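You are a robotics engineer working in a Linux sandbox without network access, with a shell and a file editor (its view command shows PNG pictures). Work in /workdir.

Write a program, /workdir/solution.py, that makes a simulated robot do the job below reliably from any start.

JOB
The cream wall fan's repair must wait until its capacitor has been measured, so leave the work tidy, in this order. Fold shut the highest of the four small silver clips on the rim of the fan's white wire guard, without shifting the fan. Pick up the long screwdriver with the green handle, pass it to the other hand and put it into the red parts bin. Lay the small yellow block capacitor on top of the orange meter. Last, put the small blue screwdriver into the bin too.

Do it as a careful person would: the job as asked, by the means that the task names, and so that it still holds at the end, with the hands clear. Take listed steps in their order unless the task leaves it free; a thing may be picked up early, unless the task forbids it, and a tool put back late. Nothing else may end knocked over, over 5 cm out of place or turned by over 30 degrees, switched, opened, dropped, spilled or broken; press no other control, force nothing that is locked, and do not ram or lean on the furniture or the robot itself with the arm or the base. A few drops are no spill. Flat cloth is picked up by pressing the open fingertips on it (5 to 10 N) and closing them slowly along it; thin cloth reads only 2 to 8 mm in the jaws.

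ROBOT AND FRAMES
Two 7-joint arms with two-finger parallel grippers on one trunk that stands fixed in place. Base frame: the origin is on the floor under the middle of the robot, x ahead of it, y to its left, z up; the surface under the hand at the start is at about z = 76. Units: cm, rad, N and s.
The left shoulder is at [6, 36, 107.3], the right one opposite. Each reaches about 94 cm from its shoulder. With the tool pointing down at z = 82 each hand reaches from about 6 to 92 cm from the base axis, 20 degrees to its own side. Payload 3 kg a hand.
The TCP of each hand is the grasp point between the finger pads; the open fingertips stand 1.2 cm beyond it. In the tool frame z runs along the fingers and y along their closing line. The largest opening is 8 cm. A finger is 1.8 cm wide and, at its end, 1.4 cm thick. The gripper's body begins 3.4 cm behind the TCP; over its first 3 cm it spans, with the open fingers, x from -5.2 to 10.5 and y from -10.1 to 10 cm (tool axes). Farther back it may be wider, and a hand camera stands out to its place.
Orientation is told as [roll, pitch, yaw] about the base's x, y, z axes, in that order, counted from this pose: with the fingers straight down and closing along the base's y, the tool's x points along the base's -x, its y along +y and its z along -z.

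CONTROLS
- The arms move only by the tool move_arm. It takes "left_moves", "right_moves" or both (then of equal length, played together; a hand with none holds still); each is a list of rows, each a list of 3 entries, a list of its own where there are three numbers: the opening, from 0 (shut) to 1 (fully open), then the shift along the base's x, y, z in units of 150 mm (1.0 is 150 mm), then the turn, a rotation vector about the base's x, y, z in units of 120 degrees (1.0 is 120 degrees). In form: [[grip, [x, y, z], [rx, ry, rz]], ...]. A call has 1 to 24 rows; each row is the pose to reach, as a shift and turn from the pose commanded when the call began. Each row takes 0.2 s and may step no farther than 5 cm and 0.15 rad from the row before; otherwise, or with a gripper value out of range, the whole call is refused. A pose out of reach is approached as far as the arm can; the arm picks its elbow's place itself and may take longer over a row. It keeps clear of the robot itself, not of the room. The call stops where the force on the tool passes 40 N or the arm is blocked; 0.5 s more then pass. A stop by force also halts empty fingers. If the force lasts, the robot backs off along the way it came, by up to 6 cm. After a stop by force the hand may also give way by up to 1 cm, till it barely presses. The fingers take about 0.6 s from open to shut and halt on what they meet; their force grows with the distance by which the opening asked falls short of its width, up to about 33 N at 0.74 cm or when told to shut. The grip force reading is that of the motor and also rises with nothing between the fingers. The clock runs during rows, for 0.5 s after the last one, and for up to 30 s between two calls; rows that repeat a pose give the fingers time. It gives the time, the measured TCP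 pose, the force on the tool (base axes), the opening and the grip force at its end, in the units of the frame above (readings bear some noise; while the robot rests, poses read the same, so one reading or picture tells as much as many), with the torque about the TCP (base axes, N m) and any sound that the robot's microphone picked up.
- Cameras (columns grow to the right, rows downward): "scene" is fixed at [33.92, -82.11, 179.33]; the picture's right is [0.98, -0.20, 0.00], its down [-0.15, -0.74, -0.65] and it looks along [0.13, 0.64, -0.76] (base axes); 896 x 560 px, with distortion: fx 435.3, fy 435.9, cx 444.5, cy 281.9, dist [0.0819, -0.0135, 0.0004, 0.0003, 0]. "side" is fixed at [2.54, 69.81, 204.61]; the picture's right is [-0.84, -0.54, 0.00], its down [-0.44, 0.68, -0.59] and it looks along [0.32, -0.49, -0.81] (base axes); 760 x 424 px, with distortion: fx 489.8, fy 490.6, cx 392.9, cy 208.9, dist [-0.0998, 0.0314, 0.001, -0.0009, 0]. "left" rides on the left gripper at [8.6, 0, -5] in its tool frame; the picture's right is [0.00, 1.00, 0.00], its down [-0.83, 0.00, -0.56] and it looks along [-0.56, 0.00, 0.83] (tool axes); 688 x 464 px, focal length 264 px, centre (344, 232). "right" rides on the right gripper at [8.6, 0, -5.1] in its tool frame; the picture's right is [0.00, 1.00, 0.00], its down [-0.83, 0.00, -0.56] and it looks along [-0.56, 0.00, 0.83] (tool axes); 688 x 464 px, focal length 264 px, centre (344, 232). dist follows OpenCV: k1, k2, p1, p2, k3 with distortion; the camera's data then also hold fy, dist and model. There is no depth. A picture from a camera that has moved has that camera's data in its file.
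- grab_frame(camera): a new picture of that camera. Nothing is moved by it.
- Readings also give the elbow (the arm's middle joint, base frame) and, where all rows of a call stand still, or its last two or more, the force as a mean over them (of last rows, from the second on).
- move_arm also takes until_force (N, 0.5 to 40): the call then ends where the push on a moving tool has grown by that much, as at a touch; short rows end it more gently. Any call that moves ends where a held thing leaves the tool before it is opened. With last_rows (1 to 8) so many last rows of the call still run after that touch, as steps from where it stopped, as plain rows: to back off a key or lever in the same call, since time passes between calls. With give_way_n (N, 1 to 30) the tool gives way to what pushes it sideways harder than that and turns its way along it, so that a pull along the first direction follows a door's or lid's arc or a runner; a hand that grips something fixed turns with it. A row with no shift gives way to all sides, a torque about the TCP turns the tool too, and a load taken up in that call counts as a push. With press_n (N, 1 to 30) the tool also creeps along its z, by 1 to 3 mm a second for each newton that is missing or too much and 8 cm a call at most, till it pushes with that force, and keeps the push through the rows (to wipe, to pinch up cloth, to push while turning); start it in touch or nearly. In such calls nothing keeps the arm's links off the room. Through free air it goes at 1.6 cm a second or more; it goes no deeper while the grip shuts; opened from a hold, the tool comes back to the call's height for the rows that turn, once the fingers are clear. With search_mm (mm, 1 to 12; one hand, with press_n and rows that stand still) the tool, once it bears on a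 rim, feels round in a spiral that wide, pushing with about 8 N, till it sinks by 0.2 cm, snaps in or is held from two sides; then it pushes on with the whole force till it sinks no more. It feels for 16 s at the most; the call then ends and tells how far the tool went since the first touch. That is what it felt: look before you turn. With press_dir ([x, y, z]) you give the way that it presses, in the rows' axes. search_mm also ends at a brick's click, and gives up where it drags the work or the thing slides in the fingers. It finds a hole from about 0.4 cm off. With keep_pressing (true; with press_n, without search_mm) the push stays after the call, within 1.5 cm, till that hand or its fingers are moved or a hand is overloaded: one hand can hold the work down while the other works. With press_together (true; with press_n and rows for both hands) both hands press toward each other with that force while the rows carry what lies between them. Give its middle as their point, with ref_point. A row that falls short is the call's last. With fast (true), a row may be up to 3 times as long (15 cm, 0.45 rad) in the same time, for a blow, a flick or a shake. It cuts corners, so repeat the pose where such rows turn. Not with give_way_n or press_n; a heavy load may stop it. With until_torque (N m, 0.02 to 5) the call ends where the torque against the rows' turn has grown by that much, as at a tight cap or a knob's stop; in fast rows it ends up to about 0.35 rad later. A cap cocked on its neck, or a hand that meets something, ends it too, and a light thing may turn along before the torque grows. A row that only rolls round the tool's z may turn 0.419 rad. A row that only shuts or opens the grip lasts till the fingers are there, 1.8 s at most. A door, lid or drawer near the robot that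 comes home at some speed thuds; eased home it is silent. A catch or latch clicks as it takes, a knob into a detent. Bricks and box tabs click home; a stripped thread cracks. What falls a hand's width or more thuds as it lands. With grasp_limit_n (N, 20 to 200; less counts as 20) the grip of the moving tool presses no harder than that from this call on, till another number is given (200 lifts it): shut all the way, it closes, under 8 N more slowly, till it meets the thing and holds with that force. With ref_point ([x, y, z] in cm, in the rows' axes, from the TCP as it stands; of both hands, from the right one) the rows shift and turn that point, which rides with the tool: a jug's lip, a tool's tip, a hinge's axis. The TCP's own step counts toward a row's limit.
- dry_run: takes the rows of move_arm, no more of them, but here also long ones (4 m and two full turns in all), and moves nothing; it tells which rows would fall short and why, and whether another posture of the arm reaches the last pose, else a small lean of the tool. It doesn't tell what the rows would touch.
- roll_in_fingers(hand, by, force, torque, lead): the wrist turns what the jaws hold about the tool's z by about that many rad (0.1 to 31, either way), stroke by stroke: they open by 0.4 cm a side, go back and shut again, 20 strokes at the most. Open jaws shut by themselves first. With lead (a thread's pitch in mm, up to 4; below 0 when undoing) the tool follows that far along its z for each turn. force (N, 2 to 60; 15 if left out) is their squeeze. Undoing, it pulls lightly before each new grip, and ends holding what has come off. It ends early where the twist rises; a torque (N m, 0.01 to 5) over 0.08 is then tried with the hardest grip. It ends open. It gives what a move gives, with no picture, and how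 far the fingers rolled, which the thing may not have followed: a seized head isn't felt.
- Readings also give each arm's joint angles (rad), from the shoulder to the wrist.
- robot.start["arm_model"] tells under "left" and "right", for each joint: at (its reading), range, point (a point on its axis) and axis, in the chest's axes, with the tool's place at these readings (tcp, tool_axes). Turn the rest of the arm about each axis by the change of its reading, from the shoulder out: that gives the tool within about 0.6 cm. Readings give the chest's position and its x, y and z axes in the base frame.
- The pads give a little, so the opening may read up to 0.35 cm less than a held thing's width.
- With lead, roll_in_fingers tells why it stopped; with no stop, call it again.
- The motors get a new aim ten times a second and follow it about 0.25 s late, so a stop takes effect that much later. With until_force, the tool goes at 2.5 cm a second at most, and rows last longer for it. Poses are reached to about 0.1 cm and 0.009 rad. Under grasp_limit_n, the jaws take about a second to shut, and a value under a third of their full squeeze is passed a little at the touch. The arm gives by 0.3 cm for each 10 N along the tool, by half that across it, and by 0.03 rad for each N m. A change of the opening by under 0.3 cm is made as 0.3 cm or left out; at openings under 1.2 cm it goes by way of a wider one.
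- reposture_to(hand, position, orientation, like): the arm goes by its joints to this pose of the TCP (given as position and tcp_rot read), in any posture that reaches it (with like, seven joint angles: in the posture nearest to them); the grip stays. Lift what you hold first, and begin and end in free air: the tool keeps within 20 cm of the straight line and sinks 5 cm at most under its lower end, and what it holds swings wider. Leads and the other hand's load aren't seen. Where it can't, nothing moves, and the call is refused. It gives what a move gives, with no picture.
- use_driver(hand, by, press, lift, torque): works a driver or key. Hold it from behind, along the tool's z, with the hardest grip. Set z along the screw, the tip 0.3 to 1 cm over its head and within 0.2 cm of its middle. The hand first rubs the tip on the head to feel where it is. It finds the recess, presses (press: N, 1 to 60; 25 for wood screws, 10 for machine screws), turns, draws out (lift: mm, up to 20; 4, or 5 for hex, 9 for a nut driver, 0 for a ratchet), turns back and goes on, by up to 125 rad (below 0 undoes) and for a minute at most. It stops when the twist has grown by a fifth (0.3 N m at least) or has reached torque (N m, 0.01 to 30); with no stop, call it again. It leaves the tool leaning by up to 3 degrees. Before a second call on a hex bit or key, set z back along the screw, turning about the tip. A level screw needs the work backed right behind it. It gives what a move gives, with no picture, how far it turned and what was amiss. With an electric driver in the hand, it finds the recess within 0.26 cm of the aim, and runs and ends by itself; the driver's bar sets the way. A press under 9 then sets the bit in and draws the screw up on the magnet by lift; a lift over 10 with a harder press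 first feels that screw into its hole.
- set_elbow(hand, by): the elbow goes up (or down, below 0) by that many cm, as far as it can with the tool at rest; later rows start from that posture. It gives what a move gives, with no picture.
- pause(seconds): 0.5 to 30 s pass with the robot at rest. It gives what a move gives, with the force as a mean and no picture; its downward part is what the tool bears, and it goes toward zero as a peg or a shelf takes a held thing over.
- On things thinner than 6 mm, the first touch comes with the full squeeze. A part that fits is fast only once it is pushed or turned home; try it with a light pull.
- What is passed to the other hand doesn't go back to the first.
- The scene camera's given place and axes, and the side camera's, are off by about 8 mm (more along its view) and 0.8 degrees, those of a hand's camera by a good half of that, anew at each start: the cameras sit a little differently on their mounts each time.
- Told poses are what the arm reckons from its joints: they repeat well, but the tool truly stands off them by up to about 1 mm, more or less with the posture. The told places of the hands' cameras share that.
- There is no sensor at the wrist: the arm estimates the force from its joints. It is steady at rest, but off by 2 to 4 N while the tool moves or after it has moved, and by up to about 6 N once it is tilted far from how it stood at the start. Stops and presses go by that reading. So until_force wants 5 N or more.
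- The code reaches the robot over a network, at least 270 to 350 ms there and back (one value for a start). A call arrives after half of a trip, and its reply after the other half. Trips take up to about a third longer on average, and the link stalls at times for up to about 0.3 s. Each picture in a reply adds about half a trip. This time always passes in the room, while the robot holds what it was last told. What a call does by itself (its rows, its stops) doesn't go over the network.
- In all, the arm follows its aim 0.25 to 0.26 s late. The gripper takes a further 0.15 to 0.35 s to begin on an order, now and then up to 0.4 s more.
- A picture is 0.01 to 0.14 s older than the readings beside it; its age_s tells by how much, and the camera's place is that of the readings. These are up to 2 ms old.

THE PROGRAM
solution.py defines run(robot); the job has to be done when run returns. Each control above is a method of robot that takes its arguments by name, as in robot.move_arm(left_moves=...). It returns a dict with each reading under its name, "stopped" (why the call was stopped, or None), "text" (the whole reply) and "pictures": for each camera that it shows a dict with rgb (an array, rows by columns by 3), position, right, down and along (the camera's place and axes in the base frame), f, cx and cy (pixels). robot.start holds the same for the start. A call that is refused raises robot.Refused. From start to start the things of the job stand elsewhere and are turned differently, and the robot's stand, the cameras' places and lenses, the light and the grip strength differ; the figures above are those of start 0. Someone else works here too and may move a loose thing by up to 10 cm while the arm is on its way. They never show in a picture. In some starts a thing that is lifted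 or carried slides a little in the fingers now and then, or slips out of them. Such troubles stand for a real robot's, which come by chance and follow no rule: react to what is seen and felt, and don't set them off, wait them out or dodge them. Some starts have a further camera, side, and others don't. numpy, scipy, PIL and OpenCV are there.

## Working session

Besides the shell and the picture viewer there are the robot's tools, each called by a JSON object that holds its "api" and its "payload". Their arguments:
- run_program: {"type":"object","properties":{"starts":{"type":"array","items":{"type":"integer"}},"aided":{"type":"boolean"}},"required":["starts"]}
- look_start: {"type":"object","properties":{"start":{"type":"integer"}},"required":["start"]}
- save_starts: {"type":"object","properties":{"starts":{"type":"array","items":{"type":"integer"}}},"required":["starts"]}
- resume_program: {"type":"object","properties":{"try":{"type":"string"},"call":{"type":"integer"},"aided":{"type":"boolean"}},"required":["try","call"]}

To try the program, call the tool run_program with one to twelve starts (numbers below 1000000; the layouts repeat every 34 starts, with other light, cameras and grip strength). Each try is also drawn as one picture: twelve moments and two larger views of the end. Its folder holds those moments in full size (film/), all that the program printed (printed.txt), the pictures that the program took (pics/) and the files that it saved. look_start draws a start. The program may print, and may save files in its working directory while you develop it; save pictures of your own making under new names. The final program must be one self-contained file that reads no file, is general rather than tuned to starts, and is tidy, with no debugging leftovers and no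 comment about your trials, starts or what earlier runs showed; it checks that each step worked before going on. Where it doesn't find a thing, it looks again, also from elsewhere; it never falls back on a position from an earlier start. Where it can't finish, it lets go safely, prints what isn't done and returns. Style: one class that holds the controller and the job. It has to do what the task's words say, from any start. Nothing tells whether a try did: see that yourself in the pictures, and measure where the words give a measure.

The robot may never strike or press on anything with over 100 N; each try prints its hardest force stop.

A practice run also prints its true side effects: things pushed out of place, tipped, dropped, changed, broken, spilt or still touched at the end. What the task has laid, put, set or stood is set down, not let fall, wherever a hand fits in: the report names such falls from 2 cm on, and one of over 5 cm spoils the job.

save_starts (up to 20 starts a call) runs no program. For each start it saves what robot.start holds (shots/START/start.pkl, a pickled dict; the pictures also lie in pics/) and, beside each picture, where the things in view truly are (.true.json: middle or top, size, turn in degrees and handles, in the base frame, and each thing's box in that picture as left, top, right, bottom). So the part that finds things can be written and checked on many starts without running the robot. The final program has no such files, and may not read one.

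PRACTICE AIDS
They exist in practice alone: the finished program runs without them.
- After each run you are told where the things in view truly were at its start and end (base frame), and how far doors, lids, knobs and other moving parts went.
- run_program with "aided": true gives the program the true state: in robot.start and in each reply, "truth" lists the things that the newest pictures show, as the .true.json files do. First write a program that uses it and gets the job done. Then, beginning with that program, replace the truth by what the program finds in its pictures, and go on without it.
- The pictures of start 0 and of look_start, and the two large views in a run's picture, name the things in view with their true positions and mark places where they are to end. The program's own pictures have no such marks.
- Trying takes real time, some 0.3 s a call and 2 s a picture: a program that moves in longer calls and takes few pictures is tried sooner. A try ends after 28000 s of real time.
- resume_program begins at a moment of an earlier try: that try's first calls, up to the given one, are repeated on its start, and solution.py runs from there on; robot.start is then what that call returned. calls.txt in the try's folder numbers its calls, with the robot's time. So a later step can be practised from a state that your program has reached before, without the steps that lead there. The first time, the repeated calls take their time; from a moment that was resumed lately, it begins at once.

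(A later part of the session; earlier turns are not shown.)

```bash
cd /workdir && cat src/steps.py
```

```text
    # ---- looking about

    def look_at(self, hand, target, distance, sight=-UP, yaws=range(0, 360, 30)):
        """Take a picture of a point, looking along the given line of sight as nearly as is easy."""
        self.park(OTHER[hand])
        options = []
        for yaw, pitch, roll in product(yaws, range(-40, 81, 20), (-40, -20, 0, 20, 40)):
            rot = tool_axes(yaw, pitch, roll)
            options.append(SimpleNamespace(p=target - rot @ (CAMERA_IN_TOOL + distance * SIGHT), rot=rot,
                                           penalty=4 * np.linalg.norm(rot @ SIGHT - sight) + 0.003 * abs(roll)))
        best = self.choose(hand, options, self.opening[hand], margin=6, entry=0 * UP)
        self.travel(hand, best.p, best.rot, best.q)
        if hand not in self.held and self.opening[hand] < 8:
            self.grip(hand, 8)
        return self.snap(hand)

    def look_round(self, hand, target, looks):
        """The pictures of a point from those of the given looks that the hand can take."""
        views, side = [], SIDE[hand]
        for sight, yaw, distance in looks:
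            with suppress(RuntimeError):
                views.append(self.look_at(hand, target, distance, np.multiply(sight, (1, side, 1)), [yaw * side]))
        return views

    def find_fan(self):
        """Look over the bench from high up, from ever new lookouts, till the pictures show the fan."""
        self.places.pop("fan", None)
        for lookout in self.lookouts:
            for hand, y in zip(SIDE, lookout):
                self.overviews += self.look_round(hand, np.array([80, y, BENCH]), OVERVIEW)
            if self.overviews and self.update("fan", self.overviews):
                return
        raise RuntimeError("the fan is nowhere to be seen")

    def survey(self):
        """Calibrate both hand cameras and find the things of the job, and the spare capacitor among them."""
        views = [self.snap(hand) for hand in SIDE]
        if "fan" not in self.places:
            self.find_fan()
        for hand in ("right", "left"):
            middle = np.array([43.0, 20.0 * SIDE[hand], BENCH])
            own = self.look_round(hand, middle, SURVEY)
            if len(own) < 3:
                raise RuntimeError(f"the {hand} camera could not be calibrated")
            self.calibrate(hand, own, middle)
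            views += own
        for name in SOLIDS:
            self.update(name, views)

    def find(self, name, hand=None):
        """Look straight down at a thing: where it is expected, and then all over the bench."""
        expected, loads = self.places.get(name, np.zeros(4))[:2], len(self.held)
        spots = sorted(product(*SEARCH), key=lambda spot: np.linalg.norm(spot - expected))
        if name in self.places:
            spots.insert(0, self.middle(name)[:2])
        for _ in range(len(spots) + 4):
            if not spots or len(self.held) < loads:
                break
            spot = spots.pop(0)
            with suppress(RuntimeError):
                view = self.look_at(hand or ("left" if spot[1] > 5 else "right"), np.append(spot, BENCH),
                                    46 if name == "bin" else 36)
                if self.update(name, [view]):
                    if np.linalg.norm(self.middle(name)[:2] - spot) < (3 if name == "bin" else 12):
                        return
                    spots.insert(0, self.middle(name)[:2])
        raise RuntimeError(f"the {name} was not found")

    def still_there(self, name, hand):
        """Look from where the hand is. Tells whether a thing still shows where it was thought to be."""
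        view, hulls = self.snap(hand), coloured_hulls(name)
        self.tinge(name, [view])
        place, score = self.fit(name, [view], self.places[name])
        before = placed(self.places[name], hulls)
        rays = before - self.camera(view)[0]
        across = np.linalg.norm(np.cross(placed(place, hulls) - before, rays), axis=-1) / np.linalg.norm(rays, axis=-1)
        return score > 0.3 and across.max() < (1.0 if name in GOALS else 1.3)

    # ---- the clip

    def find_rim(self, hand):
        """Take the fan's exact place from close looks at the rim of its guard."""
        if "fan" not in self.places:
            self.find_fan()
        place, views = self.places["fan"], []
        for sight in CLIP_SIGHTS:
            with suppress(RuntimeError):
                views.append(self.look_at(hand, placed(place, CLIP_HINGE), 20, turn(UP, place[3]) @ sight))
        place, clarity = self.fit_rim(views, place) if len(views) > 2 else (place, 0)
        if clarity < 0.7:
            del self.places["fan"]
            raise RuntimeError("the guard's rim did not show clearly")
        self.places["fan"] = place
        return place

    def shut_clip(self):
        """Draw the shut fingertips across the rim, so that they fold the clip over till it clicks."""
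        hand = "left"
        place = self.find_rim(hand)
        axis, radial = np.array([FAN_AXIS, CLIP_RADIAL]) @ turn(UP, place[3]).T
        rot = np.column_stack([-axis, np.cross(radial, axis), -radial])

        def tips_at(lead, height):
            return placed(place, CLIP_HINGE) + (lead - 0.9) * axis + (height + 1.2) * radial

        self.grip(hand, 0)
        self.go_to(hand, tips_at(-1.9, 9), rot)
        self.clicked, height = False, 0.88
        for _ in range(4):
            free = self.glide(hand, tips_at(-1.9, height), rot, step=0.5, until_force=8)
            for lead in (0.85, 1.05, 1.25):
                if free and not self.clicked:
                    free = self.glide(hand, tips_at(lead, height), rot, step=0.25, until_force=8)
            self.shift(hand, 0.6 * (radial - axis), step=0.3)
            self.glide(hand, tips_at(-1.9, 3), rot, step=1.0)
            if self.clicked:
                break
            height += -0.2 if free else 0.12
        self.glide(hand, tips_at(-1.9, 9), rot)
        if not self.clicked:
            raise RuntimeError("the clip did not click shut")

    # ---- picking up

    def usual_grasp(self, name):
        return "shaft" if name == "green" and self.passed else name

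    def plan_grasp(self, name, way, hand):
        """A hand's easiest grasp of a kind that takes a thing, and later sets it down, touching nothing else.

        The fingers may close somewhat askew, and so turn the thing, where it has the room for that.
        """
        place, sides, pitches = self.places[name], GRASPS[way]["sides"], GRASPS[way]["pitches"]
        skip = [name, "bench", "arm", *{self.support(self.middle(name))} - {"bin"}]
        skews, outline, found = (0, -12, 12, -24, 24, -35, 35), box_points(SOLIDS[name], 2), []
        for side, (_, along, _, opening, dislike) in enumerate(sides):
            skewed = [(*placed(place, along * (X - turn(UP, skew) @ X)), place[3] + skew) for skew in skews]
            gaps = [self.distance(placed(turned, outline), skip).min() for turned in np.array(skewed)]
            options = []
            for index, pitch in enumerate(pitches):
                load, penalty = hold(name, way, side, index), dislike + 0.03 * abs(pitch - pitches[0])
                with suppress(RuntimeError):
                    if way in ("capacitor", "blue"):
                        ends = self.put_poses(load)
                        penalty += self.choose(hand, ends, opening, skip=[*skip, GOALS[name], "green"]).cost
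                    options += [SimpleNamespace(p=p, rot=rot, hand=hand, opening=opening, load=load,
                                                penalty=penalty + 0.04 * abs(skew) + (skew / 25) ** 2)
                                for p, rot, skew, gap in zip(*tool_poses(load, skewed), skews, gaps)
                                if gap >= min(gaps[0], 0.1)]
            with suppress(RuntimeError):
                found.append(self.choose(hand, options, opening, skip=skip, margin=2))
        return min(found, key=lambda option: option.cost, default=None)

    def pick(self, name):
        """Pick a thing up, with whichever hand does it more easily. One that lies awkwardly is moved first."""
        hands = [self.keeper] if name == "green" and self.keeper else SIDE
        for way in (self.usual_grasp(name), "makeshift " + name):
            grasps = [grasp for grasp in (self.plan_grasp(name, way, hand) for hand in hands) if grasp]
            if grasps:
                self.take(min(grasps, key=lambda option: option.cost))
                if way == self.usual_grasp(name):
                    return
                self.set_aside(*self.held)
                break
        else:
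            self.nudge(name, hands)
        raise RuntimeError(f"the {name} had to be moved into the open first")

    def take(self, grasp):
        """Carry a planned grasp out."""
        hand, name = grasp.hand, grasp.load.name
        self.park(OTHER[hand])
        self.travel(hand, grasp.p + HOVER * UP, grasp.rot, grasp.q)
        self.straddle(grasp)
        width = self.close_on(grasp)
        if width < 0.5 * grasp.load.width:
            self.grip(hand, grasp.opening)
            raise RuntimeError(f"the fingers closed beside the {name}")
        self.held[hand], grasp.load.width = grasp.load, width
        del self.places[name]
        if name == "green":
            self.keeper = hand
        self.shift(hand, 6 * UP, step=1.0)

    def straddle(self, grasp):
        """Look from above, lower the open fingers round a thing, and look again.

        The hand shades the close look, so a second look from above may overrule it.
        """
        hand, name = grasp.hand, grasp.load.name
        before = self.places[name]
        for confirmed in (False, True):
            if not self.update(name, [self.snap(hand)]) or self.apart(name, self.places[name], before) > 1.2:
                raise RuntimeError(f"the {name} is not where it was seen")
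            place = self.places[name]
            rot = turn(UP, place[3] - before[3]) @ grasp.rot
            p = placed(place, (grasp.p - before[:3]) @ turn(UP, before[3]))
            self.grip(hand, grasp.opening)
            self.glide(hand, p + 4 * UP, rot, until_force=12)
            if not self.glide(hand, p, rot, step=0.5, until_force=8):
                self.shift(hand, 0.3 * UP)
                place[2] += self.pose(hand)[0][2] - p[2] - 0.3
            if self.still_there(name, hand) or (confirmed and self.is_at(hand, p, rot)):
                return
            self.glide(hand, p + HOVER * UP)
        raise RuntimeError(f"the {name} is not between the fingers")

    def close_on(self, grasp, retries=2):
        """Shut the fingers and return their width. Cloth that comes in too is stripped off along the thing."""
        width = self.grip(grasp.hand, 0)
        if width < grasp.load.width + 0.07 or not retries:
            return width
        self.grip(grasp.hand, width + 0.6)
        self.shift(grasp.hand, 2.5 * UP, step=1.0)
        self.shift(grasp.hand, -2.35 * UP, step=0.5, until_force=8)
        return self.close_on(grasp, retries - 1)

    def pushes(self, name):
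        """Poses from which the shut fingertips can push a thing into the open, touching nothing else."""
        spot, heading, outline = self.middle(name), self.places[name][3], self.outline(name)
        body = np.vstack([self.hand_points, *finger_points(0)])
        for angle, length in product((0, 90, 180, 270), (5, 10, 22)):
            way = turn(UP, heading + angle) @ X
            contact, end = spot - ((spot - outline) @ way).max() * way, spot + length * way
            gaps = self.distance(outline + np.arange(length + 1)[:, None, None] * way, [name])
            if gaps.min() < min(gaps[0].min(), 0) - 0.07 * length or (end[:2] < self.near_corner() + 1).any():
                continue
            penalty = 0.15 * (length + np.linalg.norm(end - OPEN_BENCH)) - np.minimum(gaps[-1], 11).mean()
            path = np.linspace(0, min(length, 12), 6)[:, None, None] * way
            for yaw, pitch in product(range(0, 360, 10), (0, 25, 44, 52, -25)):
                rot = tool_axes(heading + yaw, pitch)
                fingers = finger_points(0)[:, :8] @ rot.T
                tip = np.append(fingers[:, :4, :2].mean((0, 1)), fingers[..., 2].min() - 0.45)
                p = contact - tip - (((fingers - tip) @ way).max() + 0.3) * way
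                if self.distance(body @ rot.T + p + path, [name]).min() > 0.2:
                    yield SimpleNamespace(p=p, rot=rot, push=path[-1, 0], penalty=penalty)

    def nudge(self, name, hands):
        """Push a thing that cannot be taken, if possible with one of the hands that are to take it."""
        found, skip = [], [name, "bench", "arm"]
        for hand in SIDE:
            options = list(self.pushes(name))
            with suppress(RuntimeError):
                best = self.choose(hand, options, 0, skip=skip)
                found.append((best.cost + 3 * (hand not in hands), hand, best))
        if not found:
            raise RuntimeError(f"the {name} lies where no hand gets at it")
        _, hand, best = min(found)
        self.park(OTHER[hand])
        self.travel(hand, best.p + HOVER * UP, best.rot, best.q)
        self.grip(hand, 0)
        if not self.glide(hand, best.p, best.rot, step=0.5, until_force=8):
            self.shift(hand, 0.3 * UP)
        self.shift(hand, best.push, step=0.4, until_force=8)
        self.shift(hand, HOVER * UP - 0.1 * best.push)

    # ---- passing over

    def plan_meeting(self, giver, shaft):
        """The giving and the taking hand's poses for the pass: low over free bench, and away from its front edge."""
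        load, side, here = self.held[giver], -SIDE[giver], self.pose(giver)[0]
        heading, roll, x, y, height = np.array(list(product(*MEETINGS))).T
        axes = Rotation.from_euler("ZX", side * np.column_stack([heading, roll]), degrees=True).as_matrix()
        origin = np.column_stack([x, side * y, BENCH + height])
        give_rot, take_rot = axes @ load.axes.T, axes @ shaft.axes.T
        give_p, take_p = origin - give_rot @ load.origin, origin - take_rot @ shaft.origin
        give_q, give_cost = self.costs(giver, give_p, give_rot, 5.5, margin=5)
        take_q, take_cost = self.costs(OTHER[giver], take_p, take_rot, 5, ["arm"], 5, -9 * take_rot[:, :, 2])
        beneath = np.hstack([np.linspace(here, origin, 8, axis=1), np.linspace(give_p, take_p, 3, axis=1)])
        beneath[..., 2] = BENCH + 1
        cost = (give_cost + take_cost + 0.1 * height + 0.02 * np.linalg.norm(give_p - here, axis=1)
                + 0.25 * np.maximum(0, 8 - self.distance(beneath, ["spare", "blue", "capacitor"]).min(1))
                + 0.1 * np.maximum(0, self.near_corner()[0] + 22 - give_p[:, 0]))
        best = cost.argmin()
        if not np.isfinite(cost[best]):
            raise RuntimeError("there is no room for passing the screwdriver")
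        return (give_p[best], give_rot[best], give_q[best]), (take_p[best], take_rot[best], take_q[best])

    def hand_over(self, giver):
        """One hand holds the green screwdriver out, and the other takes it by the shaft."""
        taker, load = OTHER[giver], self.held[giver]
        spot = np.array([GRASPS["shaft"]["sides"][0][1], 0, SOLIDS["green"][5] / 2])
        upright = tool_axes(0, GRASPS["shaft"]["pitches"][0])
        sideways = turn(X, 90 * SIDE[giver]) @ upright
        shaft = SimpleNamespace(axes=sideways.T, origin=0.5 * UP - spot @ sideways)
        self.park(taker)
        self.check_load(giver)
        giving, (p, rot, q) = self.plan_meeting(giver, shaft)
        way_out = -9 * rot[:, 2]
        self.travel(giver, *giving)
        self.travel(taker, p + way_out, rot, q)
        self.grip(taker, 5)
        self.check_load(giver, taker)
        p, rot = self.pose(giver)
        axes = rot @ load.axes @ sideways
        arrived = self.glide(taker, p + rot @ load.origin - axes @ shaft.origin, axes, 1.0, until_force=8)
        if not arrived or not 0.08 < self.grip(taker, 0) < 1:
            self.grip(taker, 5)
            self.shift(taker, way_out)
            raise RuntimeError(f"the {taker} hand did not get hold of the shaft")
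        self.held[taker] = SimpleNamespace(name="green", axes=upright.T, origin=0.5 * UP - spot @ upright,
                                           width=self.state[taker + "_grip_width"])
        self.keeper, self.passed = taker, True
        self.release(giver, -9 * rot[:, 2])
        del self.places["green"]

    # ---- putting down

    def put_poses(self, load):
        """The tool's poses for setting a load down at its goal.

        The hand that holds the green screwdriver does not fit into the bin. So it stands the screwdriver on its butt
        and goes onward, to just above the rim, while the screwdriver swivels flatter between the fingers.
        """
        place = self.places[GOALS[load.name]]
        if load.name == "capacitor":
            rots = [(turn(UP, place[3] + yaw + skew) @ load.axes.T, skew) for yaw in (0, 180) for skew in (0, -15, 15)]
            return [SimpleNamespace(p=placed(place, [0, 0.35, FLOORS["meter"]]) - rot @ load.origin, rot=rot,
                                    penalty=0.2 * abs(skew)) for rot, skew in rots]
        if load.name == "green":
            butt = tool_axes(0) @ (load.origin + load.axes @ [SOLIDS["green"][0], 0, SOLIDS["green"][5] / 2])
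            touch = (min(6.5, -8.5 - butt[0]), 0, max(9.5, 1 - butt[2]))
            onward = [(6.5, 0, 9.5 + share * (touch[2] - 9.5)) for share in (0.4, 0)]
            return [SimpleNamespace(p=placed(place, turn(UP, yaw + skew) @ touch), penalty=(skew / 14) ** 2,
                                    onward=[placed(place, turn(UP, yaw + skew) @ p) for p in onward],
                                    rot=tool_axes(place[3] + yaw + skew))
                    for yaw in (90, -90) for skew in (0, -12, 12, -24, 24)]
        return [SimpleNamespace(p=placed(place, [-4.45 * way, -2.3, 3.8]), onward=[], penalty=0,
                                rot=tool_axes(place[3] + 90 - 90 * way, 33, -8 * way)) for way in (1, -1)]

    def underside(self, hand, p, rot):
        """The height of a load's lowest point over the bench, with the hand at a pose."""
        load = self.held[hand]
        corners = np.vstack([*coloured_hulls(load.name), (SOLIDS[load.name][1], 0, SOLIDS[load.name][5] / 2)])
        return ((corners @ load.axes.T + load.origin) @ rot.T + p)[:, 2].min() - BENCH

    def set_down(self, hand, goal, pose):
        """Lower the load onto the meter or into the bin. Tells whether it is down, so that it may be let go."""
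        if goal == "meter":
            return self.lower(hand, pose.p, pose.rot) and self.underside(hand, *self.pose(hand)) < FLOORS[goal] + 1.5
        for p in [pose.p, *pose.onward]:
            if not self.glide(hand, p, pose.rot, step=0.5, until_force=7):
                self.shift(hand, 0.1 * UP)
            if self.underside(hand, *self.pose(hand)) > FLOORS[goal] + 3.3:
                return False
        return not pose.onward or self.pose(hand)[0][2] < pose.onward[-1][2] + 1.2

    def put(self, hand):
        """Carry the load to the bin or the meter, see that this still stands there, set the load down and let go."""
        self.park(OTHER[hand])
        load = self.held[hand]
        goal = GOALS[load.name]
        for _ in range(4):
            options = self.put_poses(load)
            rise = (SOLIDS[goal][5] + 3.3 - self.underside(hand, options[0].p, options[0].rot)) * UP
            best = self.choose(hand, options, load.width + 1.6, skip=[goal, "bench", "green"], margin=2, entry=rise)
            self.travel(hand, best.p + rise, best.rot, best.q)
            if load.name == "green" and not self.check_load(hand):
                continue
            if self.still_there(goal, hand):
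                if self.set_down(hand, goal, best):
                    self.release(hand, rise + 2 * UP)
                    return
                self.shift(hand, (best.p + rise - self.pose(hand)[0]) * UP)
            self.find(goal, hand)
        raise RuntimeError(f"the {load.name} could not be set down at the {goal}")

    def set_aside(self, hand):
        """Lay the load down on a free part of the bench, where the usual grasp can take it again."""
        self.park(OTHER[hand])
        load, limits = self.held[hand], dict(opening=6, skip=["bench"], margin=5)
        places = list(product(*SPARE_SPOTS, [BENCH], range(0, 360, 30)))
        _, later = self.costs(hand, *tool_poses(hold(load.name, self.usual_grasp(load.name)), places), **limits)
        options = [SimpleNamespace(p=p, rot=rot, penalty=min(cost, 20) + 0.04 * np.linalg.norm(p - OPEN_BENCH))
                   for p, rot, cost in zip(*tool_poses(load, places), later)]
        best = self.choose(hand, options, **limits)
        self.travel(hand, best.p + 8 * UP, best.rot, best.q)
        self.lower(hand, best.p, best.rot)
        self.release(hand, HOVER * UP)

    # ---- the job

    def bring(self, name):
        """Take a thing to its goal, and look whether it lies there. A load that fails twice is taken anew."""
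        goal = GOALS[name]
        self.setbacks = self.setbacks + 1 if self.held else 0
        if self.setbacks > 1:
            self.set_aside(*self.held)
        if not self.held:
            self.find(goal)
            self.find(name)
            if self.support(self.middle(name)) != goal:
                self.pick(name)
        if self.held:
            if name == "green" and not self.passed:
                self.hand_over(*self.held)
            hand, = self.held
            self.put(hand)
            view = self.look_at(hand, self.places[goal][:3], 42)
            if not (self.update(goal, [view]) and self.update(name, [view])):
                raise RuntimeError(f"the {name} was not seen at the {goal}")
        if self.support(self.middle(name)) != goal:
            raise RuntimeError(f"the {name} lies beside the {goal}")
        if name == "green" and not self.passed:
            raise RuntimeError("it lies in the bin but has not been passed over")

    def attempt(self, title, action, *arguments, tries=3):
        """Try an action a few times, but not on and on against the same trouble. Tells whether it worked."""
        troubles = []
        for _ in range(tries):
            try:
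                action(*arguments)
                return True
            except (RuntimeError, self.robot.Refused) as trouble:
                print(f"Trying to {title}: {trouble}.")
                troubles.append(str(trouble))
                if troubles.count(troubles[-1]) > 4:
                    break
        return False

    def run(self):
        steps = [("find the things", 3, self.survey), ("shut the clip", 4, self.shut_clip),
                 ("pass the green screwdriver over and put it in the bin", 12, self.bring, "green"),
                 ("lay the capacitor on the meter", 12, self.bring, "capacitor"),
                 ("put the blue screwdriver in the bin", 12, self.bring, "blue")]
        while steps:
            title, tries, *action = steps[0]
            if not self.attempt(title, *action, tries=tries):
                break
            steps.pop(0)
        for hand in list(self.held):
            self.attempt("lay the load down", self.set_aside, hand)
        for hand in sorted(SIDE, key=lambda hand: self.pose(hand)[0][2], reverse=True):
            self.attempt("take the hands clear", self.park, hand)
        print("Not done: " + "; ".join(title for title, *_ in steps) + "." if steps else "All done.")


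def run(robot):
    Job(robot).run()
```

```bash
cd /workdir && cat src/head.py src/geom.py
```

```text
"""Leave the fan repair tidy: shut the top guard clip, hand the green screwdriver over and put it in
the bin, lay the capacitor on the meter, put the blue screwdriver in the bin.

Lengths are in cm and angles in degrees unless they are joint angles. A place is (x, y, z, yaw): where
a thing's own origin rests and how it is turned. Everything is found with the two hand cameras.
"""
from contextlib import suppress
from itertools import combinations, product
from types import SimpleNamespace

import cv2
import numpy as np
from scipy.optimize import least_squares, minimize
from scipy.spatial.transform import Rotation

X, Y, UP = np.eye(3)
SIDE = {"left": 1, "right": -1}
OTHER = {"left": "right", "right": "left"}
TOOL_DOWN = np.diag([-1.0, 1.0, -1.0])
BENCH = 76.0
CAMERA_IN_TOOL = np.array([8.6, 0.0, -5.05])
SIGHT = np.array([-0.342, 0.0, 0.94])
PAD_CORNER = np.array([0.9, 0.86, -0.365])
HOVER = 14.0
OPEN_BENCH = np.array([52.0, 8.0, BENCH])
PARKING = np.array([30.0, 78.0, 124.0])
MOST_ROWS = 24

# The hand as boxes in the tool frame: (x0, x1, y0, y1, z0, z1).
HAND_BOXES = [(-2, 2, -10.2, 10.2, -11, -3.4), (-5.2, -2.8, -1.8, 1.8, -8.5, -4.6),
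              (8.0, 11.0, -1.4, 1.4, -8.3, -5.1), (3, 8, -0.6, 0.6, -10, -8),
              (-4.5, 4.5, -4.5, 4.5, -16, -11), (-3.2, 3.2, -10, 10, -16, -11)]
# Spheres that cover the forearm (back from the wrist, to its side) and the gripper (tool frame).
FOREARM = [(0, 0), (0, 7), (10, 6), (19, 2), (28, 0), (37, 0)]
GRIPPER = [(0, -7, -8), (0, 7, -8), (6, 0, -7), (0, 0, -16)]
LINK_RADIUS = 6.0

# The fan in its own frame, whose origin lies on the bench under the middle of the guard's rim.
RIM_CENTRE = np.array([0.0, 0.0, 17.21])
RIM_RADIUS = 18.93
FAN_HEIGHT = 35.0
FAN_AXIS = np.array([0.859, 0.0, 0.512])
CLIP_HINGE = np.array([-7.52, 11.96, 29.69])
CLIP_RADIAL = np.array([-0.397, 0.632, 0.666])
FAN_BODY = [(-6.4, 0, 13.2, 7.5), (-10.3, 0, 10.9, 7.5), (-14.6, 0, 8.4, 7), (-18.5, -1, 7, 6.5),
            (-11, 0, 17, 6), (-15, -1, 13, 6), (-11, -12, 11, 5), (-15.6, -19.8, 5.5, 6), (-12.8, -24.9, 9, 6),
            (-10, -30, 13, 6), (-15.1, -18.9, 12, 6), (-12, -26, 16, 6)]

# The other things as boxes in their own frames. A screwdriver's x runs from its handle to its tip.
SOLIDS = {"bin": (-7.5, 7.5, -11.75, 11.75, 0, 12.5), "meter": (-5, 5, -9, 9, 0, 4.6),
          "capacitor": (-2.3, 2.3, -1, 1, 0, 1.8), "green": (-9.8, 9.3, -1.25, 1.25, 0, 2.5),
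          "blue": (-4.6, 4.5, -0.85, 0.85, 0, 1.7), "spare": (-2.3, 2.3, -1, 1, 0, 1.8)}
FLOORS = {"bin": 0.7, "meter": 3.6, "bench": 0.0}

# The screwdrivers' handles as (x, radius), and the fan's cream parts as pairs of balls (x, y, z, radius).
HANDLES = {"green": [(-9.55, 0.45), (-9.25, 0.9), (-8.5, 1.25), (-4.1, 1.25), (-3.1, 0.9), (-2.3, 0.88),
                     (-1.5, 1.1), (-0.55, 1.05), (-0.35, 0.7)],
           "blue": [(-4.45, 0.4), (-4.2, 0.68), (-3.6, 0.85), (-1.6, 0.87), (-0.8, 0.62), (-0.3, 0.78),
                    (0.35, 0.75), (0.5, 0.5)]}
FAN_SHELL = [[(-11.2, 1.2, 18.5, 4.4), (-18, -1.8, 9.2, 5.5)], [(-11.8, -1.5, 16.8, 5.1), (-15, -3, 6.8, 4.4)],
             [(-7.8, -11.5, 13, 1.9), (-13.8, -15.2, 12, 3.4)], [(-16.5, -11.8, 10.5, 0.9), (-13.5, -28, 17.8, 1.9)]]
# The bin's walls and floor, and the grey and white fields on the meter, as boxes.
BIN_WALLS = [(-7.5, -7.15, -11.75, 11.75, 0, 12.5), (7.15, 7.5, -11.75, 11.75, 0, 12.5),
             (-7.5, 7.5, 10.45, 11.75, 0, 12.5), (-7.5, 7.5, -11.75, 11.75, 0, 6.5)]
METER_FIELDS = [(-4.6, 4.6, 1.65, 8.65, 3.6, 3.9), (-3.5, 3.5, -0.4, 0.9, 3.6, 3.6), (-3.2, 2.2, -5.4, -0.9, 3.6, 4)]

# A pixel has a thing's colour if all tests are positive. r, g and b are shares of the brightest channel.
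COLOURS = {
    "bin": lambda r, g, b, top: [20 * (r - g - 0.15), 25 * (0.26 * (r - b) - (g - b))],
    "meter": lambda r, g, b, top: [12 * (channel - 0.66) for channel in (r, g, b)],
    "capacitor": lambda r, g, b, top: [16 * (g - b - 0.6 * (r - b)), 10 * (g - b - 0.28), 10 * (r - g + 0.08)],
    "green": lambda r, g, b, top: [7 * (g - r - 0.17), 12 * (g - b - 0.06)],
    "blue": lambda r, g, b, top: [9 * (b - r - 0.06), 12 * (b - g + 0.04), 12 * (g - r + 0.01)],
    "fan": lambda r, g, b, top: [np.maximum(25 * (g - b - 0.05), (top - 240) / 15), (top - 125) / 25,
                                 12 * (b - 0.5), 25 * (0.07 - r + g)],
    "spare": lambda r, g, b, top: [12 * (channel - 0.66) for channel in (r, g, b)]}

# The turns by which a thing's outline looks nearly the same.
LOOKALIKE_TURNS = {"bin": [0, 90, 180, 270], "meter": [0, 180], "green": [0, 180], "blue": [0, 180]}

# Ways to take a thing. A side is the hand's yaw on it, the spot along it, its width there, the opening and a
# penalty. The first pitch is preferred, and the fingertips stay a gap above the bench. A makeshift grasp only
# serves to lay the thing down somewhere else.
GRASPS = {
    "green": dict(sides=[(180, -5.5, 2.37, 5.5, 0), (180, -6.5, 2.37, 5.5, 0.4), (180, -7.5, 2.37, 5.5, 0.8)],
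                  pitches=(30, 20, 40, 10), gap=0.5),
    "shaft": dict(sides=[(0, 7.1, 0.46, 4, 0)], pitches=(33, 42), gap=0.2),
    "capacitor": dict(sides=[(0, 0, 1.94, 4.5, 0), (180, 0, 1.94, 4.5, 0), (90, 0, 4.6, 6.5, 1.5),
                             (270, 0, 4.6, 6.5, 1.5)],
                      pitches=(0, 15, 30, 45, -15, -30), gap=0.55),
    "blue": dict(sides=[(0, -3.1, 1.57, 4.6, 0), (180, 3.0, 0.21, 3.6, 1.2)], pitches=(15, 5, 25), gap=0.2),
    "makeshift green": dict(sides=[(yaw, *side) for yaw in (0, 180) for side in
                                   ((-7.5, 2.37, 5.5, 0.5), (-5, 2.37, 5.5, 0), (-2.4, 2.1, 5, 0.5),
                                    (2.5, 0.46, 4, 1), (7.1, 0.46, 4, 2))],
                            pitches=(20, 0, 40, 50, -15), gap=0.4),
    "makeshift blue": dict(sides=[(yaw, *side) for yaw in (0, 180) for side in
                                  ((-3.1, 1.57, 4.6, 0), (-1.4, 1.57, 4.6, 0.2), (3.0, 0.21, 3.6, 1.2))],
                           pitches=(5, 25, 45, -10, -25), gap=0.2)}
GRASPS["makeshift capacitor"] = GRASPS["capacitor"]

GOALS = {"green": "bin", "capacitor": "meter", "blue": "bin"}

# Looks, as (line of sight, the left hand's yaw, distance): over the whole bench, and at its front part.
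OVERVIEW = [((0.5, 0, -0.86), 0, 66), ((0.2, 0, -0.98), -165, 60)]
SURVEY = [((0.34, 0, -0.94), 0, 46), ((-0.28, -0.2, -0.94), 35, 36), ((0, 0, -1), -20, 44),
          ((0.34, 0, -0.94), -90, 36), ((0, -0.34, -0.94), -165, 36)]
# The y at which the left and the right hand look for the fan, and the x and y at which lost things are sought.
LOOKOUTS = [(20, -20), (45, 5), (30, -40), (60, -5)]
SEARCH = (40, 62, 84), (-45, -18, 9, 36, 63)
CLIP_SIGHTS = [(0, 0, -1), (0.51, 0, -0.86), (0.92, 0, -0.39), (0.4, -0.63, -0.67)]
# The x and y at which a load may be laid down for a while.
SPARE_SPOTS = range(46, 71, 6), range(-27, 44, 7)
# Where the hands may meet: the screwdriver's heading and roll, its x and y, and its height over the bench.
MEETINGS = (-20, 10, 40, 70), (20, 45), range(42, 76, 8), range(-20, 30, 8), (9, 13, 18, 24)


def turn(axis, degrees):
    return Rotation.from_rotvec(np.radians(degrees) * np.asarray(axis)).as_matrix()


def tool_axes(yaw, pitch=0.0, roll=0.0):
    """Fingers down, the camera behind them as seen along yaw; pitch lifts the camera's side."""
    return Rotation.from_euler("ZYX", [yaw, pitch, roll], degrees=True).as_matrix() @ TOOL_DOWN


def placed(place, points):
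    """Points of a thing's own frame in the base frame."""
    return np.asarray(points) @ turn(UP, place[3]).T + place[:3]


def box_points(box, spacing):
    """A grid of points on the faces of a box."""
    ticks = [np.linspace(a, b, 1 + int(np.ceil((b - a) / spacing))) for a, b in np.reshape(box, (3, 2))]
    return np.array([p for p in product(*ticks) if any(v in (t[0], t[-1]) for v, t in zip(p, ticks))])


def finger_points(opening):
    """The corners of both fingers in the tool frame, at the tip, the middle and the root."""
    return np.array([[(x, side * (opening / 2 + out), z)
                      for z, thick in ((1.2, 1.4), (-1.0, 1.6), (-3.4, 2.7))
                      for x in (-0.9, 0.9) for out in (0, thick)] for side in (-1, 1)])


def hold(name, way, side=0, pitch=0):
    """How a thing lies in the tool frame once it is taken in one of the ways of GRASPS."""
    (yaw, along, width, _, _), gap = GRASPS[way]["sides"][side], GRASPS[way]["gap"]
    axes = tool_axes(yaw, GRASPS[way]["pitches"][pitch])
    tcp = along * X + SOLIDS[name][5] / 2 * UP - 0.5 * axes[:, 2]
    tcp[2] = max(tcp[2], gap - (finger_points(0) @ axes.T)[..., 2].min())
    return SimpleNamespace(name=name, axes=axes.T, origin=-tcp @ axes, width=width)


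def tool_poses(load, places):
    """The tool's positions and axes that have its load lie at each of some places."""
    places = np.array(places, float)
    rots = Rotation.from_rotvec(np.outer(places[:, 3], UP), degrees=True).as_matrix() @ load.axes.T
    return places[:, :3] - rots @ load.origin, rots


def finger_hulls(opening):
    """The fingers and their links as the hand's camera sees them: convex bodies in the tool frame."""
    levels = ((1.3, 1.0, 0, 1.6), (-1.0, 1.0, 0, 2.0), (-3.4, 1.3, 0.2, 3.6), (-5.0, 1.6, 0.2, 5.5))
    return np.array([[(x, side * (opening / 2 + out), z) for z, half, *outs in levels[k:k + 2]
                      for x in (-half, half) for out in outs] for side in (-1, 1) for k in range(3)])


def coloured_hulls(name):
    """The parts of a thing that have its colour: convex bodies, given by their corners in its own frame."""
    if name in HANDLES:
        spokes = np.array([turn(X, angle) @ Y for angle in range(0, 360, 30)])
        rings = [radius * spokes + (x, 0, SOLIDS[name][5] / 2) for x, radius in HANDLES[name]]
        return np.concatenate([rings[:-1], rings[1:]], axis=1)
    ball = box_points((-1, 1) * 3, 1)
    ball /= np.linalg.norm(ball, axis=1, keepdims=True)
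    if name == "fan":
        return np.array([np.vstack([radius * ball + centre for *centre, radius in pair]) for pair in FAN_SHELL])
    if name in ("capacitor", "spare"):
        return np.array([np.vstack([0.4 * ball + p for p in product((-1.5, 1.5), (-0.6, 0.6), (0.4, 1.4))])])
    boxes = BIN_WALLS if name == "bin" else METER_FIELDS
    return np.array([list(product(*np.reshape(box, (3, 2)))) for box in boxes])


def draw(shape, hulls):
    """A picture of convex bodies, given by their corners in pixels: 255 on them and 0 beside them."""
    canvas = np.zeros(shape, np.uint8)
    for corners in hulls:
        cv2.fillConvexPoly(canvas, cv2.convexHull(np.int32(16 * corners)), 255, cv2.LINE_AA, 4)
    return canvas


def halo(canvas, width):
    """The band round what is drawn."""
    distance = cv2.distanceTransform(np.uint8(canvas < 128), cv2.DIST_L2, 3)
    return (distance > 1) & (distance < 1 + max(width, 1.5))


def descend(cost, start, steps):
    """The nearest minimum of a function, searched with first steps of the given sizes."""
    steps = np.array(steps, float)
    simplex = np.vstack([np.zeros(len(steps)), np.eye(len(steps))])
    found = minimize(lambda change: cost(start + change * steps), simplex[0], method="Nelder-Mead",
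                     options=dict(initial_simplex=simplex, xatol=0.03, fatol=np.inf))
    return start + found.x * steps


class Job:
    """The controller of both arms and the job that they do."""

    def __init__(self, robot):
        self.robot = robot
        self.state = robot.start
        self.arms = {hand: self.read_arm(hand) for hand in SIDE}
        self.parked = {hand: self.solve(hand, PARKING * [(1, side, 1)], TOOL_DOWN[None])[0]
                       for hand, side in SIDE.items()}
        self.opening = {hand: min(8.0, self.state[hand + "_grip_width"]) for hand in SIDE}
        self.hand_points = np.vstack([box_points(box, 2.6) for box in HAND_BOXES])
        self.mount = {hand: np.zeros(6) for hand in SIDE}
        self.tints = {hand: [np.ones(3)] for hand in SIDE}
        self.lookouts = iter(LOOKOUTS)
        self.overviews = []
        self.places = {}
        self.held = {}
        self.refused = {hand: [] for hand in SIDE}
        self.keeper = None
        self.passed = False
        self.setbacks = 0
        self.clicked = False

    # ---- kinematics

    def read_arm(self, hand):
        model = self.state["arm_model"][hand]
        chest, origin = np.array(self.state["chest axes"]).T, np.array(self.state["chest position"])
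        axes = np.array(model["axis"]) @ chest.T
        axes /= np.linalg.norm(axes, axis=1, keepdims=True)
        low, high = np.array(model["range"]).T
        return SimpleNamespace(
            at=np.array(model["at"]), low=low, high=high, axes=axes,
            points=np.array(model["point"]) @ chest.T + origin, tcp=chest @ model["tcp"] + origin,
            tool=Rotation.from_matrix(chest @ np.array(model["tool_axes"]).T).as_matrix())

    def joints(self, hand):
        return np.array([self.state[hand + "_joint angles"]])

    def pose(self, hand):
        return (np.array(self.state[hand + "_position"]),
                Rotation.from_euler("xyz", self.state[hand + "_tcp_rot"]).as_matrix() @ TOOL_DOWN)

    def chain(self, hand, q):
        """For each row of joint angles: the TCP, the tool's axes, and the joints' points and axes."""
        arm = self.arms[hand]
        rot, shift = np.tile(np.eye(3), (len(q), 1, 1)), np.zeros((len(q), 3))
        points, axes = np.empty((2, len(q), 7, 3))
        for i, change in enumerate((q - arm.at).T):
            points[:, i], axes[:, i] = rot @ arm.points[i] + shift, rot @ arm.axes[i]
            rot = rot @ Rotation.from_rotvec(np.outer(change, arm.axes[i])).as_matrix()
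            shift = points[:, i] - rot @ arm.points[i]
        return rot @ arm.tcp + shift, rot @ arm.tool, points, axes

    def solve(self, hand, p, rot, seed=None):
        """Joint angles for many poses and how strained each posture is (infinitely, if out of reach)."""
        arm = self.arms[hand]
        if seed is None:
            seeds = [np.tile([0, 0.3, 0, 1.7, 0, 1.6, wrist], (len(p), 1)) for wrist in (0.7, -2.3)]
            q, strain = map(np.array, zip(*[self.solve(hand, p, rot, s) for s in seeds]))
            best = strain.argmin(0), np.arange(len(p))
            return q[best], strain[best]
        middle, half = (arm.high + arm.low) / 2, (arm.high - arm.low) / 2
        low, high = arm.low + 0.05, arm.high - 0.05
        low[3] = 0.5
        q = np.array(seed, float)
        for step in range(40):
            tcp, tool, points, axes = self.chain(hand, q)
            error = np.hstack([(p - tcp) / 30, Rotation.from_matrix(rot @ tool.transpose(0, 2, 1)).as_rotvec()])
            jac_t = np.concatenate([np.cross(axes, tcp[:, None] - points) / 30, axes], axis=2)
            ease = -(((q - middle) / half) ** 9 + q * [0, 0, 0.25, 0, 0.02, 0, 0]) * (step < 30)
            rest = error[..., None] - jac_t.transpose(0, 2, 1) @ ease[..., None]
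            change = ease + (jac_t @ np.linalg.solve(jac_t.transpose(0, 2, 1) @ jac_t + 1e-3 * np.eye(6), rest))[..., 0]
            q = np.clip(q + change / np.maximum(1, np.abs(change).max(1, keepdims=True) / 0.4), low, high)
        elbow = 2 * np.maximum(0, 0.9 - q[:, 3]) + 4 * np.maximum(0, q[:, 3] - 2.7)
        strain = (((q - middle) / half) ** 8).sum(1) + 0.3 * q[:, 2] ** 2 + elbow
        return q, np.where(np.linalg.norm(error, axis=1) < 0.004, strain, np.inf)

    # ---- room around the arms

    def distance(self, points, skip=()):
        """How far points are from the nearest thing. A fan that has not been found may be anywhere."""
        gap = np.full(points.shape[:-1], 50.0) if "fan" in self.places else points[..., 2] - BENCH - FAN_HEIGHT
        for name, place in self.places.items():
            if name in skip:
                continue
            local = (points - place[:3]) @ turn(UP, place[3])
            if name == "fan":
                for *centre, radius in FAN_BODY:
                    gap = np.minimum(gap, np.linalg.norm(local - centre, axis=-1) - radius)
                depth = (local - RIM_CENTRE) @ FAN_AXIS
                out = np.linalg.norm(local - RIM_CENTRE - depth[..., None] * FAN_AXIS, axis=-1)
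                beyond = np.stack([out - RIM_RADIUS + 3, np.abs(depth + 1) - 1], axis=-1)
                gap = np.minimum(gap, np.linalg.norm(np.maximum(beyond, 0), axis=-1) - 3.5)
            else:
                low, high = np.reshape(SOLIDS[name], (3, 2)).T
                beyond = np.maximum(low - local, local - high)
                gap = np.minimum(gap, np.linalg.norm(np.maximum(beyond, 0), axis=-1) + np.minimum(beyond.max(-1), 0))
        return gap

    def arm_spheres(self, hand, q):
        """Centres of the spheres that cover the forearm with the wrist, the gripper, and the rest of the arm."""
        tcp, tool, joints, axes = self.chain(hand, q)
        axes[:, 4] *= np.sign(np.sum(axes[:, 4] * (joints[:, 5] - joints[:, 3]), axis=1, keepdims=True))
        shoulder, across = joints[:, 1:2], 7 * axes[:, 1:2]
        upper = np.linspace(joints[:, 1], joints[:, 3], 4, axis=1)
        return (joints[:, 5:6] - np.array(FOREARM) @ axes[:, 4:6],
                np.array(GRIPPER) @ tool.transpose(0, 2, 1) + tcp[:, None],
                np.hstack([upper + across, upper - across, shoulder - np.outer((12, 24), UP)]))

    def room(self, hand, q, opening, skip=()):
        """For each posture, the least gap between the arm, its hand or its load and what stands about.

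        What is skipped are things, the bench as far as the fingers go, or the other arm, taken as parked.
        """
        tcp, tool, _, _ = self.chain(hand, q)
        tips = finger_points(opening).reshape(-1, 3)
        if hand in self.held:
            load = self.held[hand]
            tips = np.vstack([tips, box_points(SOLIDS[load.name], 4) @ load.axes.T + load.origin])
        points = np.vstack([self.hand_points, tips]) @ tool.transpose(0, 2, 1) + tcp[:, None]
        forearm, gripper, _ = self.arm_spheres(hand, q)
        off_the_bench = len(self.hand_points) if "bench" in skip else None
        other = OTHER[hand]
        spheres = np.hstack(self.arm_spheres(other, self.parked[other] if "arm" in skip else self.joints(other)))[0]
        apart = [np.linalg.norm(own[:, :, None] - spheres, axis=-1).min(2) - LINK_RADIUS - 0.5
                 for own in (np.hstack([forearm, gripper]), points[:, len(self.hand_points):])]
        return np.hstack([self.distance(points, skip), points[:, :off_the_bench, 2] - BENCH,
                          self.distance(forearm) - LINK_RADIUS, forearm[..., 2] - BENCH - LINK_RADIUS,
                          apart[0] - LINK_RADIUS, apart[1]]).min(1)

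    def costs(self, hand, p, rot, opening, skip=(), margin=1.5, entry=HOVER * UP):
        """The postures from which poses are entered, and what speaks against each pose."""
        q, cost = self.solve(hand, p, rot)
        ok = np.isfinite(cost)
        if ok.any():
            room = self.room(hand, q[ok], opening, skip)
            q[ok], strain = self.solve(hand, (p + entry)[ok], rot[ok], q[ok])
            room = np.minimum(room, self.room(hand, q[ok], opening, skip))
            cost[ok] += strain + np.where(room > margin / 8, 6 * np.maximum(0, 1 - room / margin) ** 2, np.inf)
        cost += (np.maximum(0, -SIDE[hand] * p[:, 1] - 10) / 15) ** 2
        for posture in self.refused[hand]:
            cost[np.abs(q - posture).max(1) < 0.3] += 10
        return q, cost

    def choose(self, hand, options, opening, **limits):
        """The best of some poses, each a namespace with p, rot and a penalty; it gets its posture as q."""
        if not options:
            raise RuntimeError(f"the {hand} hand has no clear way there")
        p, rot = np.array([o.p for o in options]), np.array([o.rot for o in options])
        q, cost = self.costs(hand, p, rot, opening, **limits)
        cost += [o.penalty for o in options] + 0.03 * np.abs(q - self.joints(hand)).max(1)
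        best = cost.argmin()
        if not np.isfinite(cost[best]):
            raise RuntimeError(f"the {hand} hand has no clear way there")
        options[best].q, options[best].cost = q[best], cost[best]
        return options[best]
```

```bash
cd /workdir && cat src/dev.py | head -80; cat src/inj4.py; cat mk.sh; cat sm.sh; ls
```

```text
import pickle, sys, traceback, time
NAMES={'green screwdriver':'green','odds bin':'bin','old capacitor':'capacitor','capacitor meter':'meter','small blue screwdriver':'blue','new black capacitor':'spare'}
def _place(k,t):
    if k=='fan': return np.array([t['pivot'][0]+12.53,t['pivot'][1]-6.55,76,30.27])
    p=np.array([*t['centre'][:2],t['foot_top_z'][0],t['yaw']])
    if k in('capacitor','spare'): p[:3]=placed(p,[-0.33,0,0])
    return p
class Dev(Job):
    def __init__(s,robot):
        super().__init__(robot); s.n=0; s.tr={}; s.note(robot.start); s.log=open('log.txt','w',buffering=1)
        class Spy:
            Refused=robot.Refused
            def __getattr__(_,k): return getattr(robot,k)
            def grab_frame(_,camera): s.last_reply=robot.grab_frame(camera=camera); return s.last_reply
        s.robot=Spy()
    def say(s,*a): print(*a,file=s.log)
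    def note(s,r):
        out={}
        for t in r.get('truth') or []:
            k='fan' if t['name']=='upper loop-side guard clip' else NAMES.get(t['name'],t['name'])
            out[k]=t
        s.tr.update(out); return out
    def where(s):
        f=sys._getframe(2); tags=[]
        while f and f.f_code.co_name!='run':
            if f.f_code.co_name not in('<listcomp>','attempt','follow','command','bring','<genexpr>'): tags.append(f.f_code.co_name)
            f=f.f_back
        return '.'.join(reversed(tags))
    def snap(s,hand):
        v=super().snap(hand); now=s.note(s.last_reply); tag=s.where()
        p=dict(s.last_reply['pictures'][hand]); rgb=p.pop('rgb')
        held={h:dict(vars(l)) for h,l in s.held.items()}
        pickle.dump(dict(hand=hand,tag=tag,pic=p,png=cv2.imencode('.png',rgb[...,::-1])[1],truth=now,alltruth=dict(s.tr),held=held,
            poses={h:s.pose(h) for h in SIDE},widths={h:s.state[h+'_grip_width'] for h in SIDE},joints={h:s.joints(h) for h in SIDE},places=dict(s.places),mount=dict(s.mount),tints={h:list(t) for h,t in s.tints.items()}),open(f'v{s.n:03d}.pkl','wb'))
        s.say(f'  [pic {s.n} {hand} {tag}]'); s.n+=1
        return v
    def command(s,control,**a):
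        h=a.get('hand') or ('left' if 'left_moves' in a else 'right')
        try: super().command(control,**a)
        except s.robot.Refused as e: s.say('REFUSED',control,h,str(e)[:200],a.get('position')); raise
        finally:
            st=s.state
            extra=[l[-60:] for l in st['text'].split('\n') if 'heard' in l or 'reach' in l]
            s.say(f"  {st['clock']:.0f} {s.where()} {h[0]} {np.round(st[h+'_position'],1).tolist()} F{np.round(st[h+'_wrist_force'],0).astype(int).tolist()} w{st[h+'_grip_width']} q{np.round(st[h+'_joint angles'],1).tolist()}",(st['stopped'] or '')[:70],*extra)
    def err(s,name,p):
        if name not in s.tr or p is None: return ''
        t=_place(name,s.tr[name]); per=180 if name in('capacitor','spare') else 360
        e=np.array([*(p-t)[:3],(p[3]-t[3]+per/2)%per-per/2])
        return 'err '+str(e.round(2).tolist())+(' BIG' if np.abs(e*[1,1,0,0.12]).max()>0.6 else '')
    def locate(s,name,views):
        s.fits=[]; p=super().locate(name,views)
        s.say('LOC',name,None if p is None else p.round(1).tolist(),s.err(name,p),[(round(float(c),2),*q[[0,1,3]].round().astype(int).tolist()) for q,c in sorted(s.fits,key=lambda f:-f[1])[:3]]); return p
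    def fit(s,name,views,guess):
        p,c=super().fit(name,views,guess); s.fits.append((p,c))
        if sys._getframe(1).f_code.co_name=='still_there': s.say('STILL',name,'score %.2f apart %.2f'%(c,s.apart(name,p,guess)),s.err(name,guess))
        return p,c
    def fit_rim(s,views,place):
        p,c=super().fit_rim(views,place); e=''
        if 'fan' in s.tr: e=((placed(p,CLIP_HINGE)-s.tr['fan']['pivot'])@turn(UP,30.27)@np.c_[FAN_AXIS,CLIP_RADIAL,np.cross(FAN_AXIS,CLIP_RADIAL)]).round(2)
        s.say('RIM',p.round(2),'clarity %.2f'%c,e); return p,c
    def calibrate(s,hand,*a):
        super().calibrate(hand,*a); s.say('CAL',hand,s.mount[hand][:3].round(2),np.degrees(s.mount[hand][3:]).round(2),np.median(s.tints[hand],0).round(2))
    def check_load(s,hand,*o):
        l=s.held[hand]; o0,a0=l.origin.copy(),l.axes.copy(); r=super().check_load(hand,*o); M=l.axes@a0.T; p,R=s.pose(hand); e=''
        if l.name in s.tr: e=((np.array(s.tr[l.name]['centre'])-p)@R-l.origin-l.axes@[0,0,SOLIDS[l.name][5]/2]).round(1)
        s.say('LOAD',r,(l.origin-M@o0).round(1),round(np.degrees(np.arctan2(M[0,2],M[0,0]))),e); return r
    def attempt(s,title,action,*a,**k):
        s.say('STEP',title); return super().attempt(title,action,*a,**k)
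def run(robot):
    import builtins
    j=Dev(robot)
    def pr(*a,**k):
        builtins.print(*a,**k)
        if 'file' not in k: builtins.print('PRINT',*a,file=j.log)
    globals()['print']=pr
    j.run()

class Inj(Dev):
    """only the blue; drop it once on the high carry"""
    left=2
    def carry(s,hand,way):
        if s.held[hand].name=='blue' and s.left and 'set_aside' not in s.where():
            s.left-=1; k=np.random.default_rng().integers(2,11)
            super().carry(hand,way[:k+1]); print('inject',k); s.grip(hand,4); s.grip(hand,0)
        return super().carry(hand,way)
    def shut_clip(s): pass
    def bring(s,name):
        if name=='blue': super().bring(name)
Dev0,Dev=Dev,Inj
#!/bin/bash
# usage: mk.sh parts...
cd /workdir; rm -f solution.py; for p in "$@"; do cat src/$p.py >> solution.py; done; python3 -m py_compile solution.py && wc -l solution.py
#!/bin/bash
# summary of dev logs of one run number
for r in runs/$1_start*; do echo "== $(basename $r) $(grep -m1 '^LOC fan' $r/log.txt | sed 's/.*err//; s/BIG//' | cut -c1-30) $(grep '^RIM' $r/log.txt | sed 's/.*clarity//' | tr '\n' ' ') sweeps:$(grep -c 'shut_clip.glide' $r/log.txt)"
grep -E "^(PRINT T|PRINT N|REFUSED)|BIG|^LOC.*None|blocked|passes|40 N|thud|close_on.shift" $r/log.txt | grep -v "^LOC fan" | cut -c1-${2:-130} | uniq | head -${3:-14}; done
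__pycache__
cal0.pkl
carve.npz
cases.pkl
col.py
dv.py
e1.py
e2.py
e30.py
e31.py
e32.py
e33.py
e34.py
ed.py
fake.py
fan0.pkl
fan1.pkl
fanfit.py
fanview.py
final_v1.py
final_v2.py
final_v3.py
fk.sh
lg.sh
lib0.py
meet.pkl
mi.sh
mk.sh
mont.py
o1.txt
o2.txt
offl.py
pics
runs
sfm.py
shots
sm.sh
solution.py
src
src_v1
src_v2
src_v3
src_v4
src_v5
src_v6
src_v7
start0
summ.py
t1.py
t10.py
t11.py
t12.py
t13.py
t14.py
t15.py
t16.py
t17.py
t18.py
t19.py
t2.py
t20.py
t21.py
t22.py
t23.py
t24.py
t25.py
t26.py
t27.py
t28.py
t29.py
t3.py
t30.py
t31.py
t32.py
t33.py
t34.py
t35.py
t36.py
t37.py
t38.py
t39.py
t4.py
t40.py
t41.py
t42.py
t43.py
t44.py
t45.py
t46.py
t47.py
t5.py
t6.py
t7.py
t8.py
t9.py
tr.py
v
vl.py
vo.py
```

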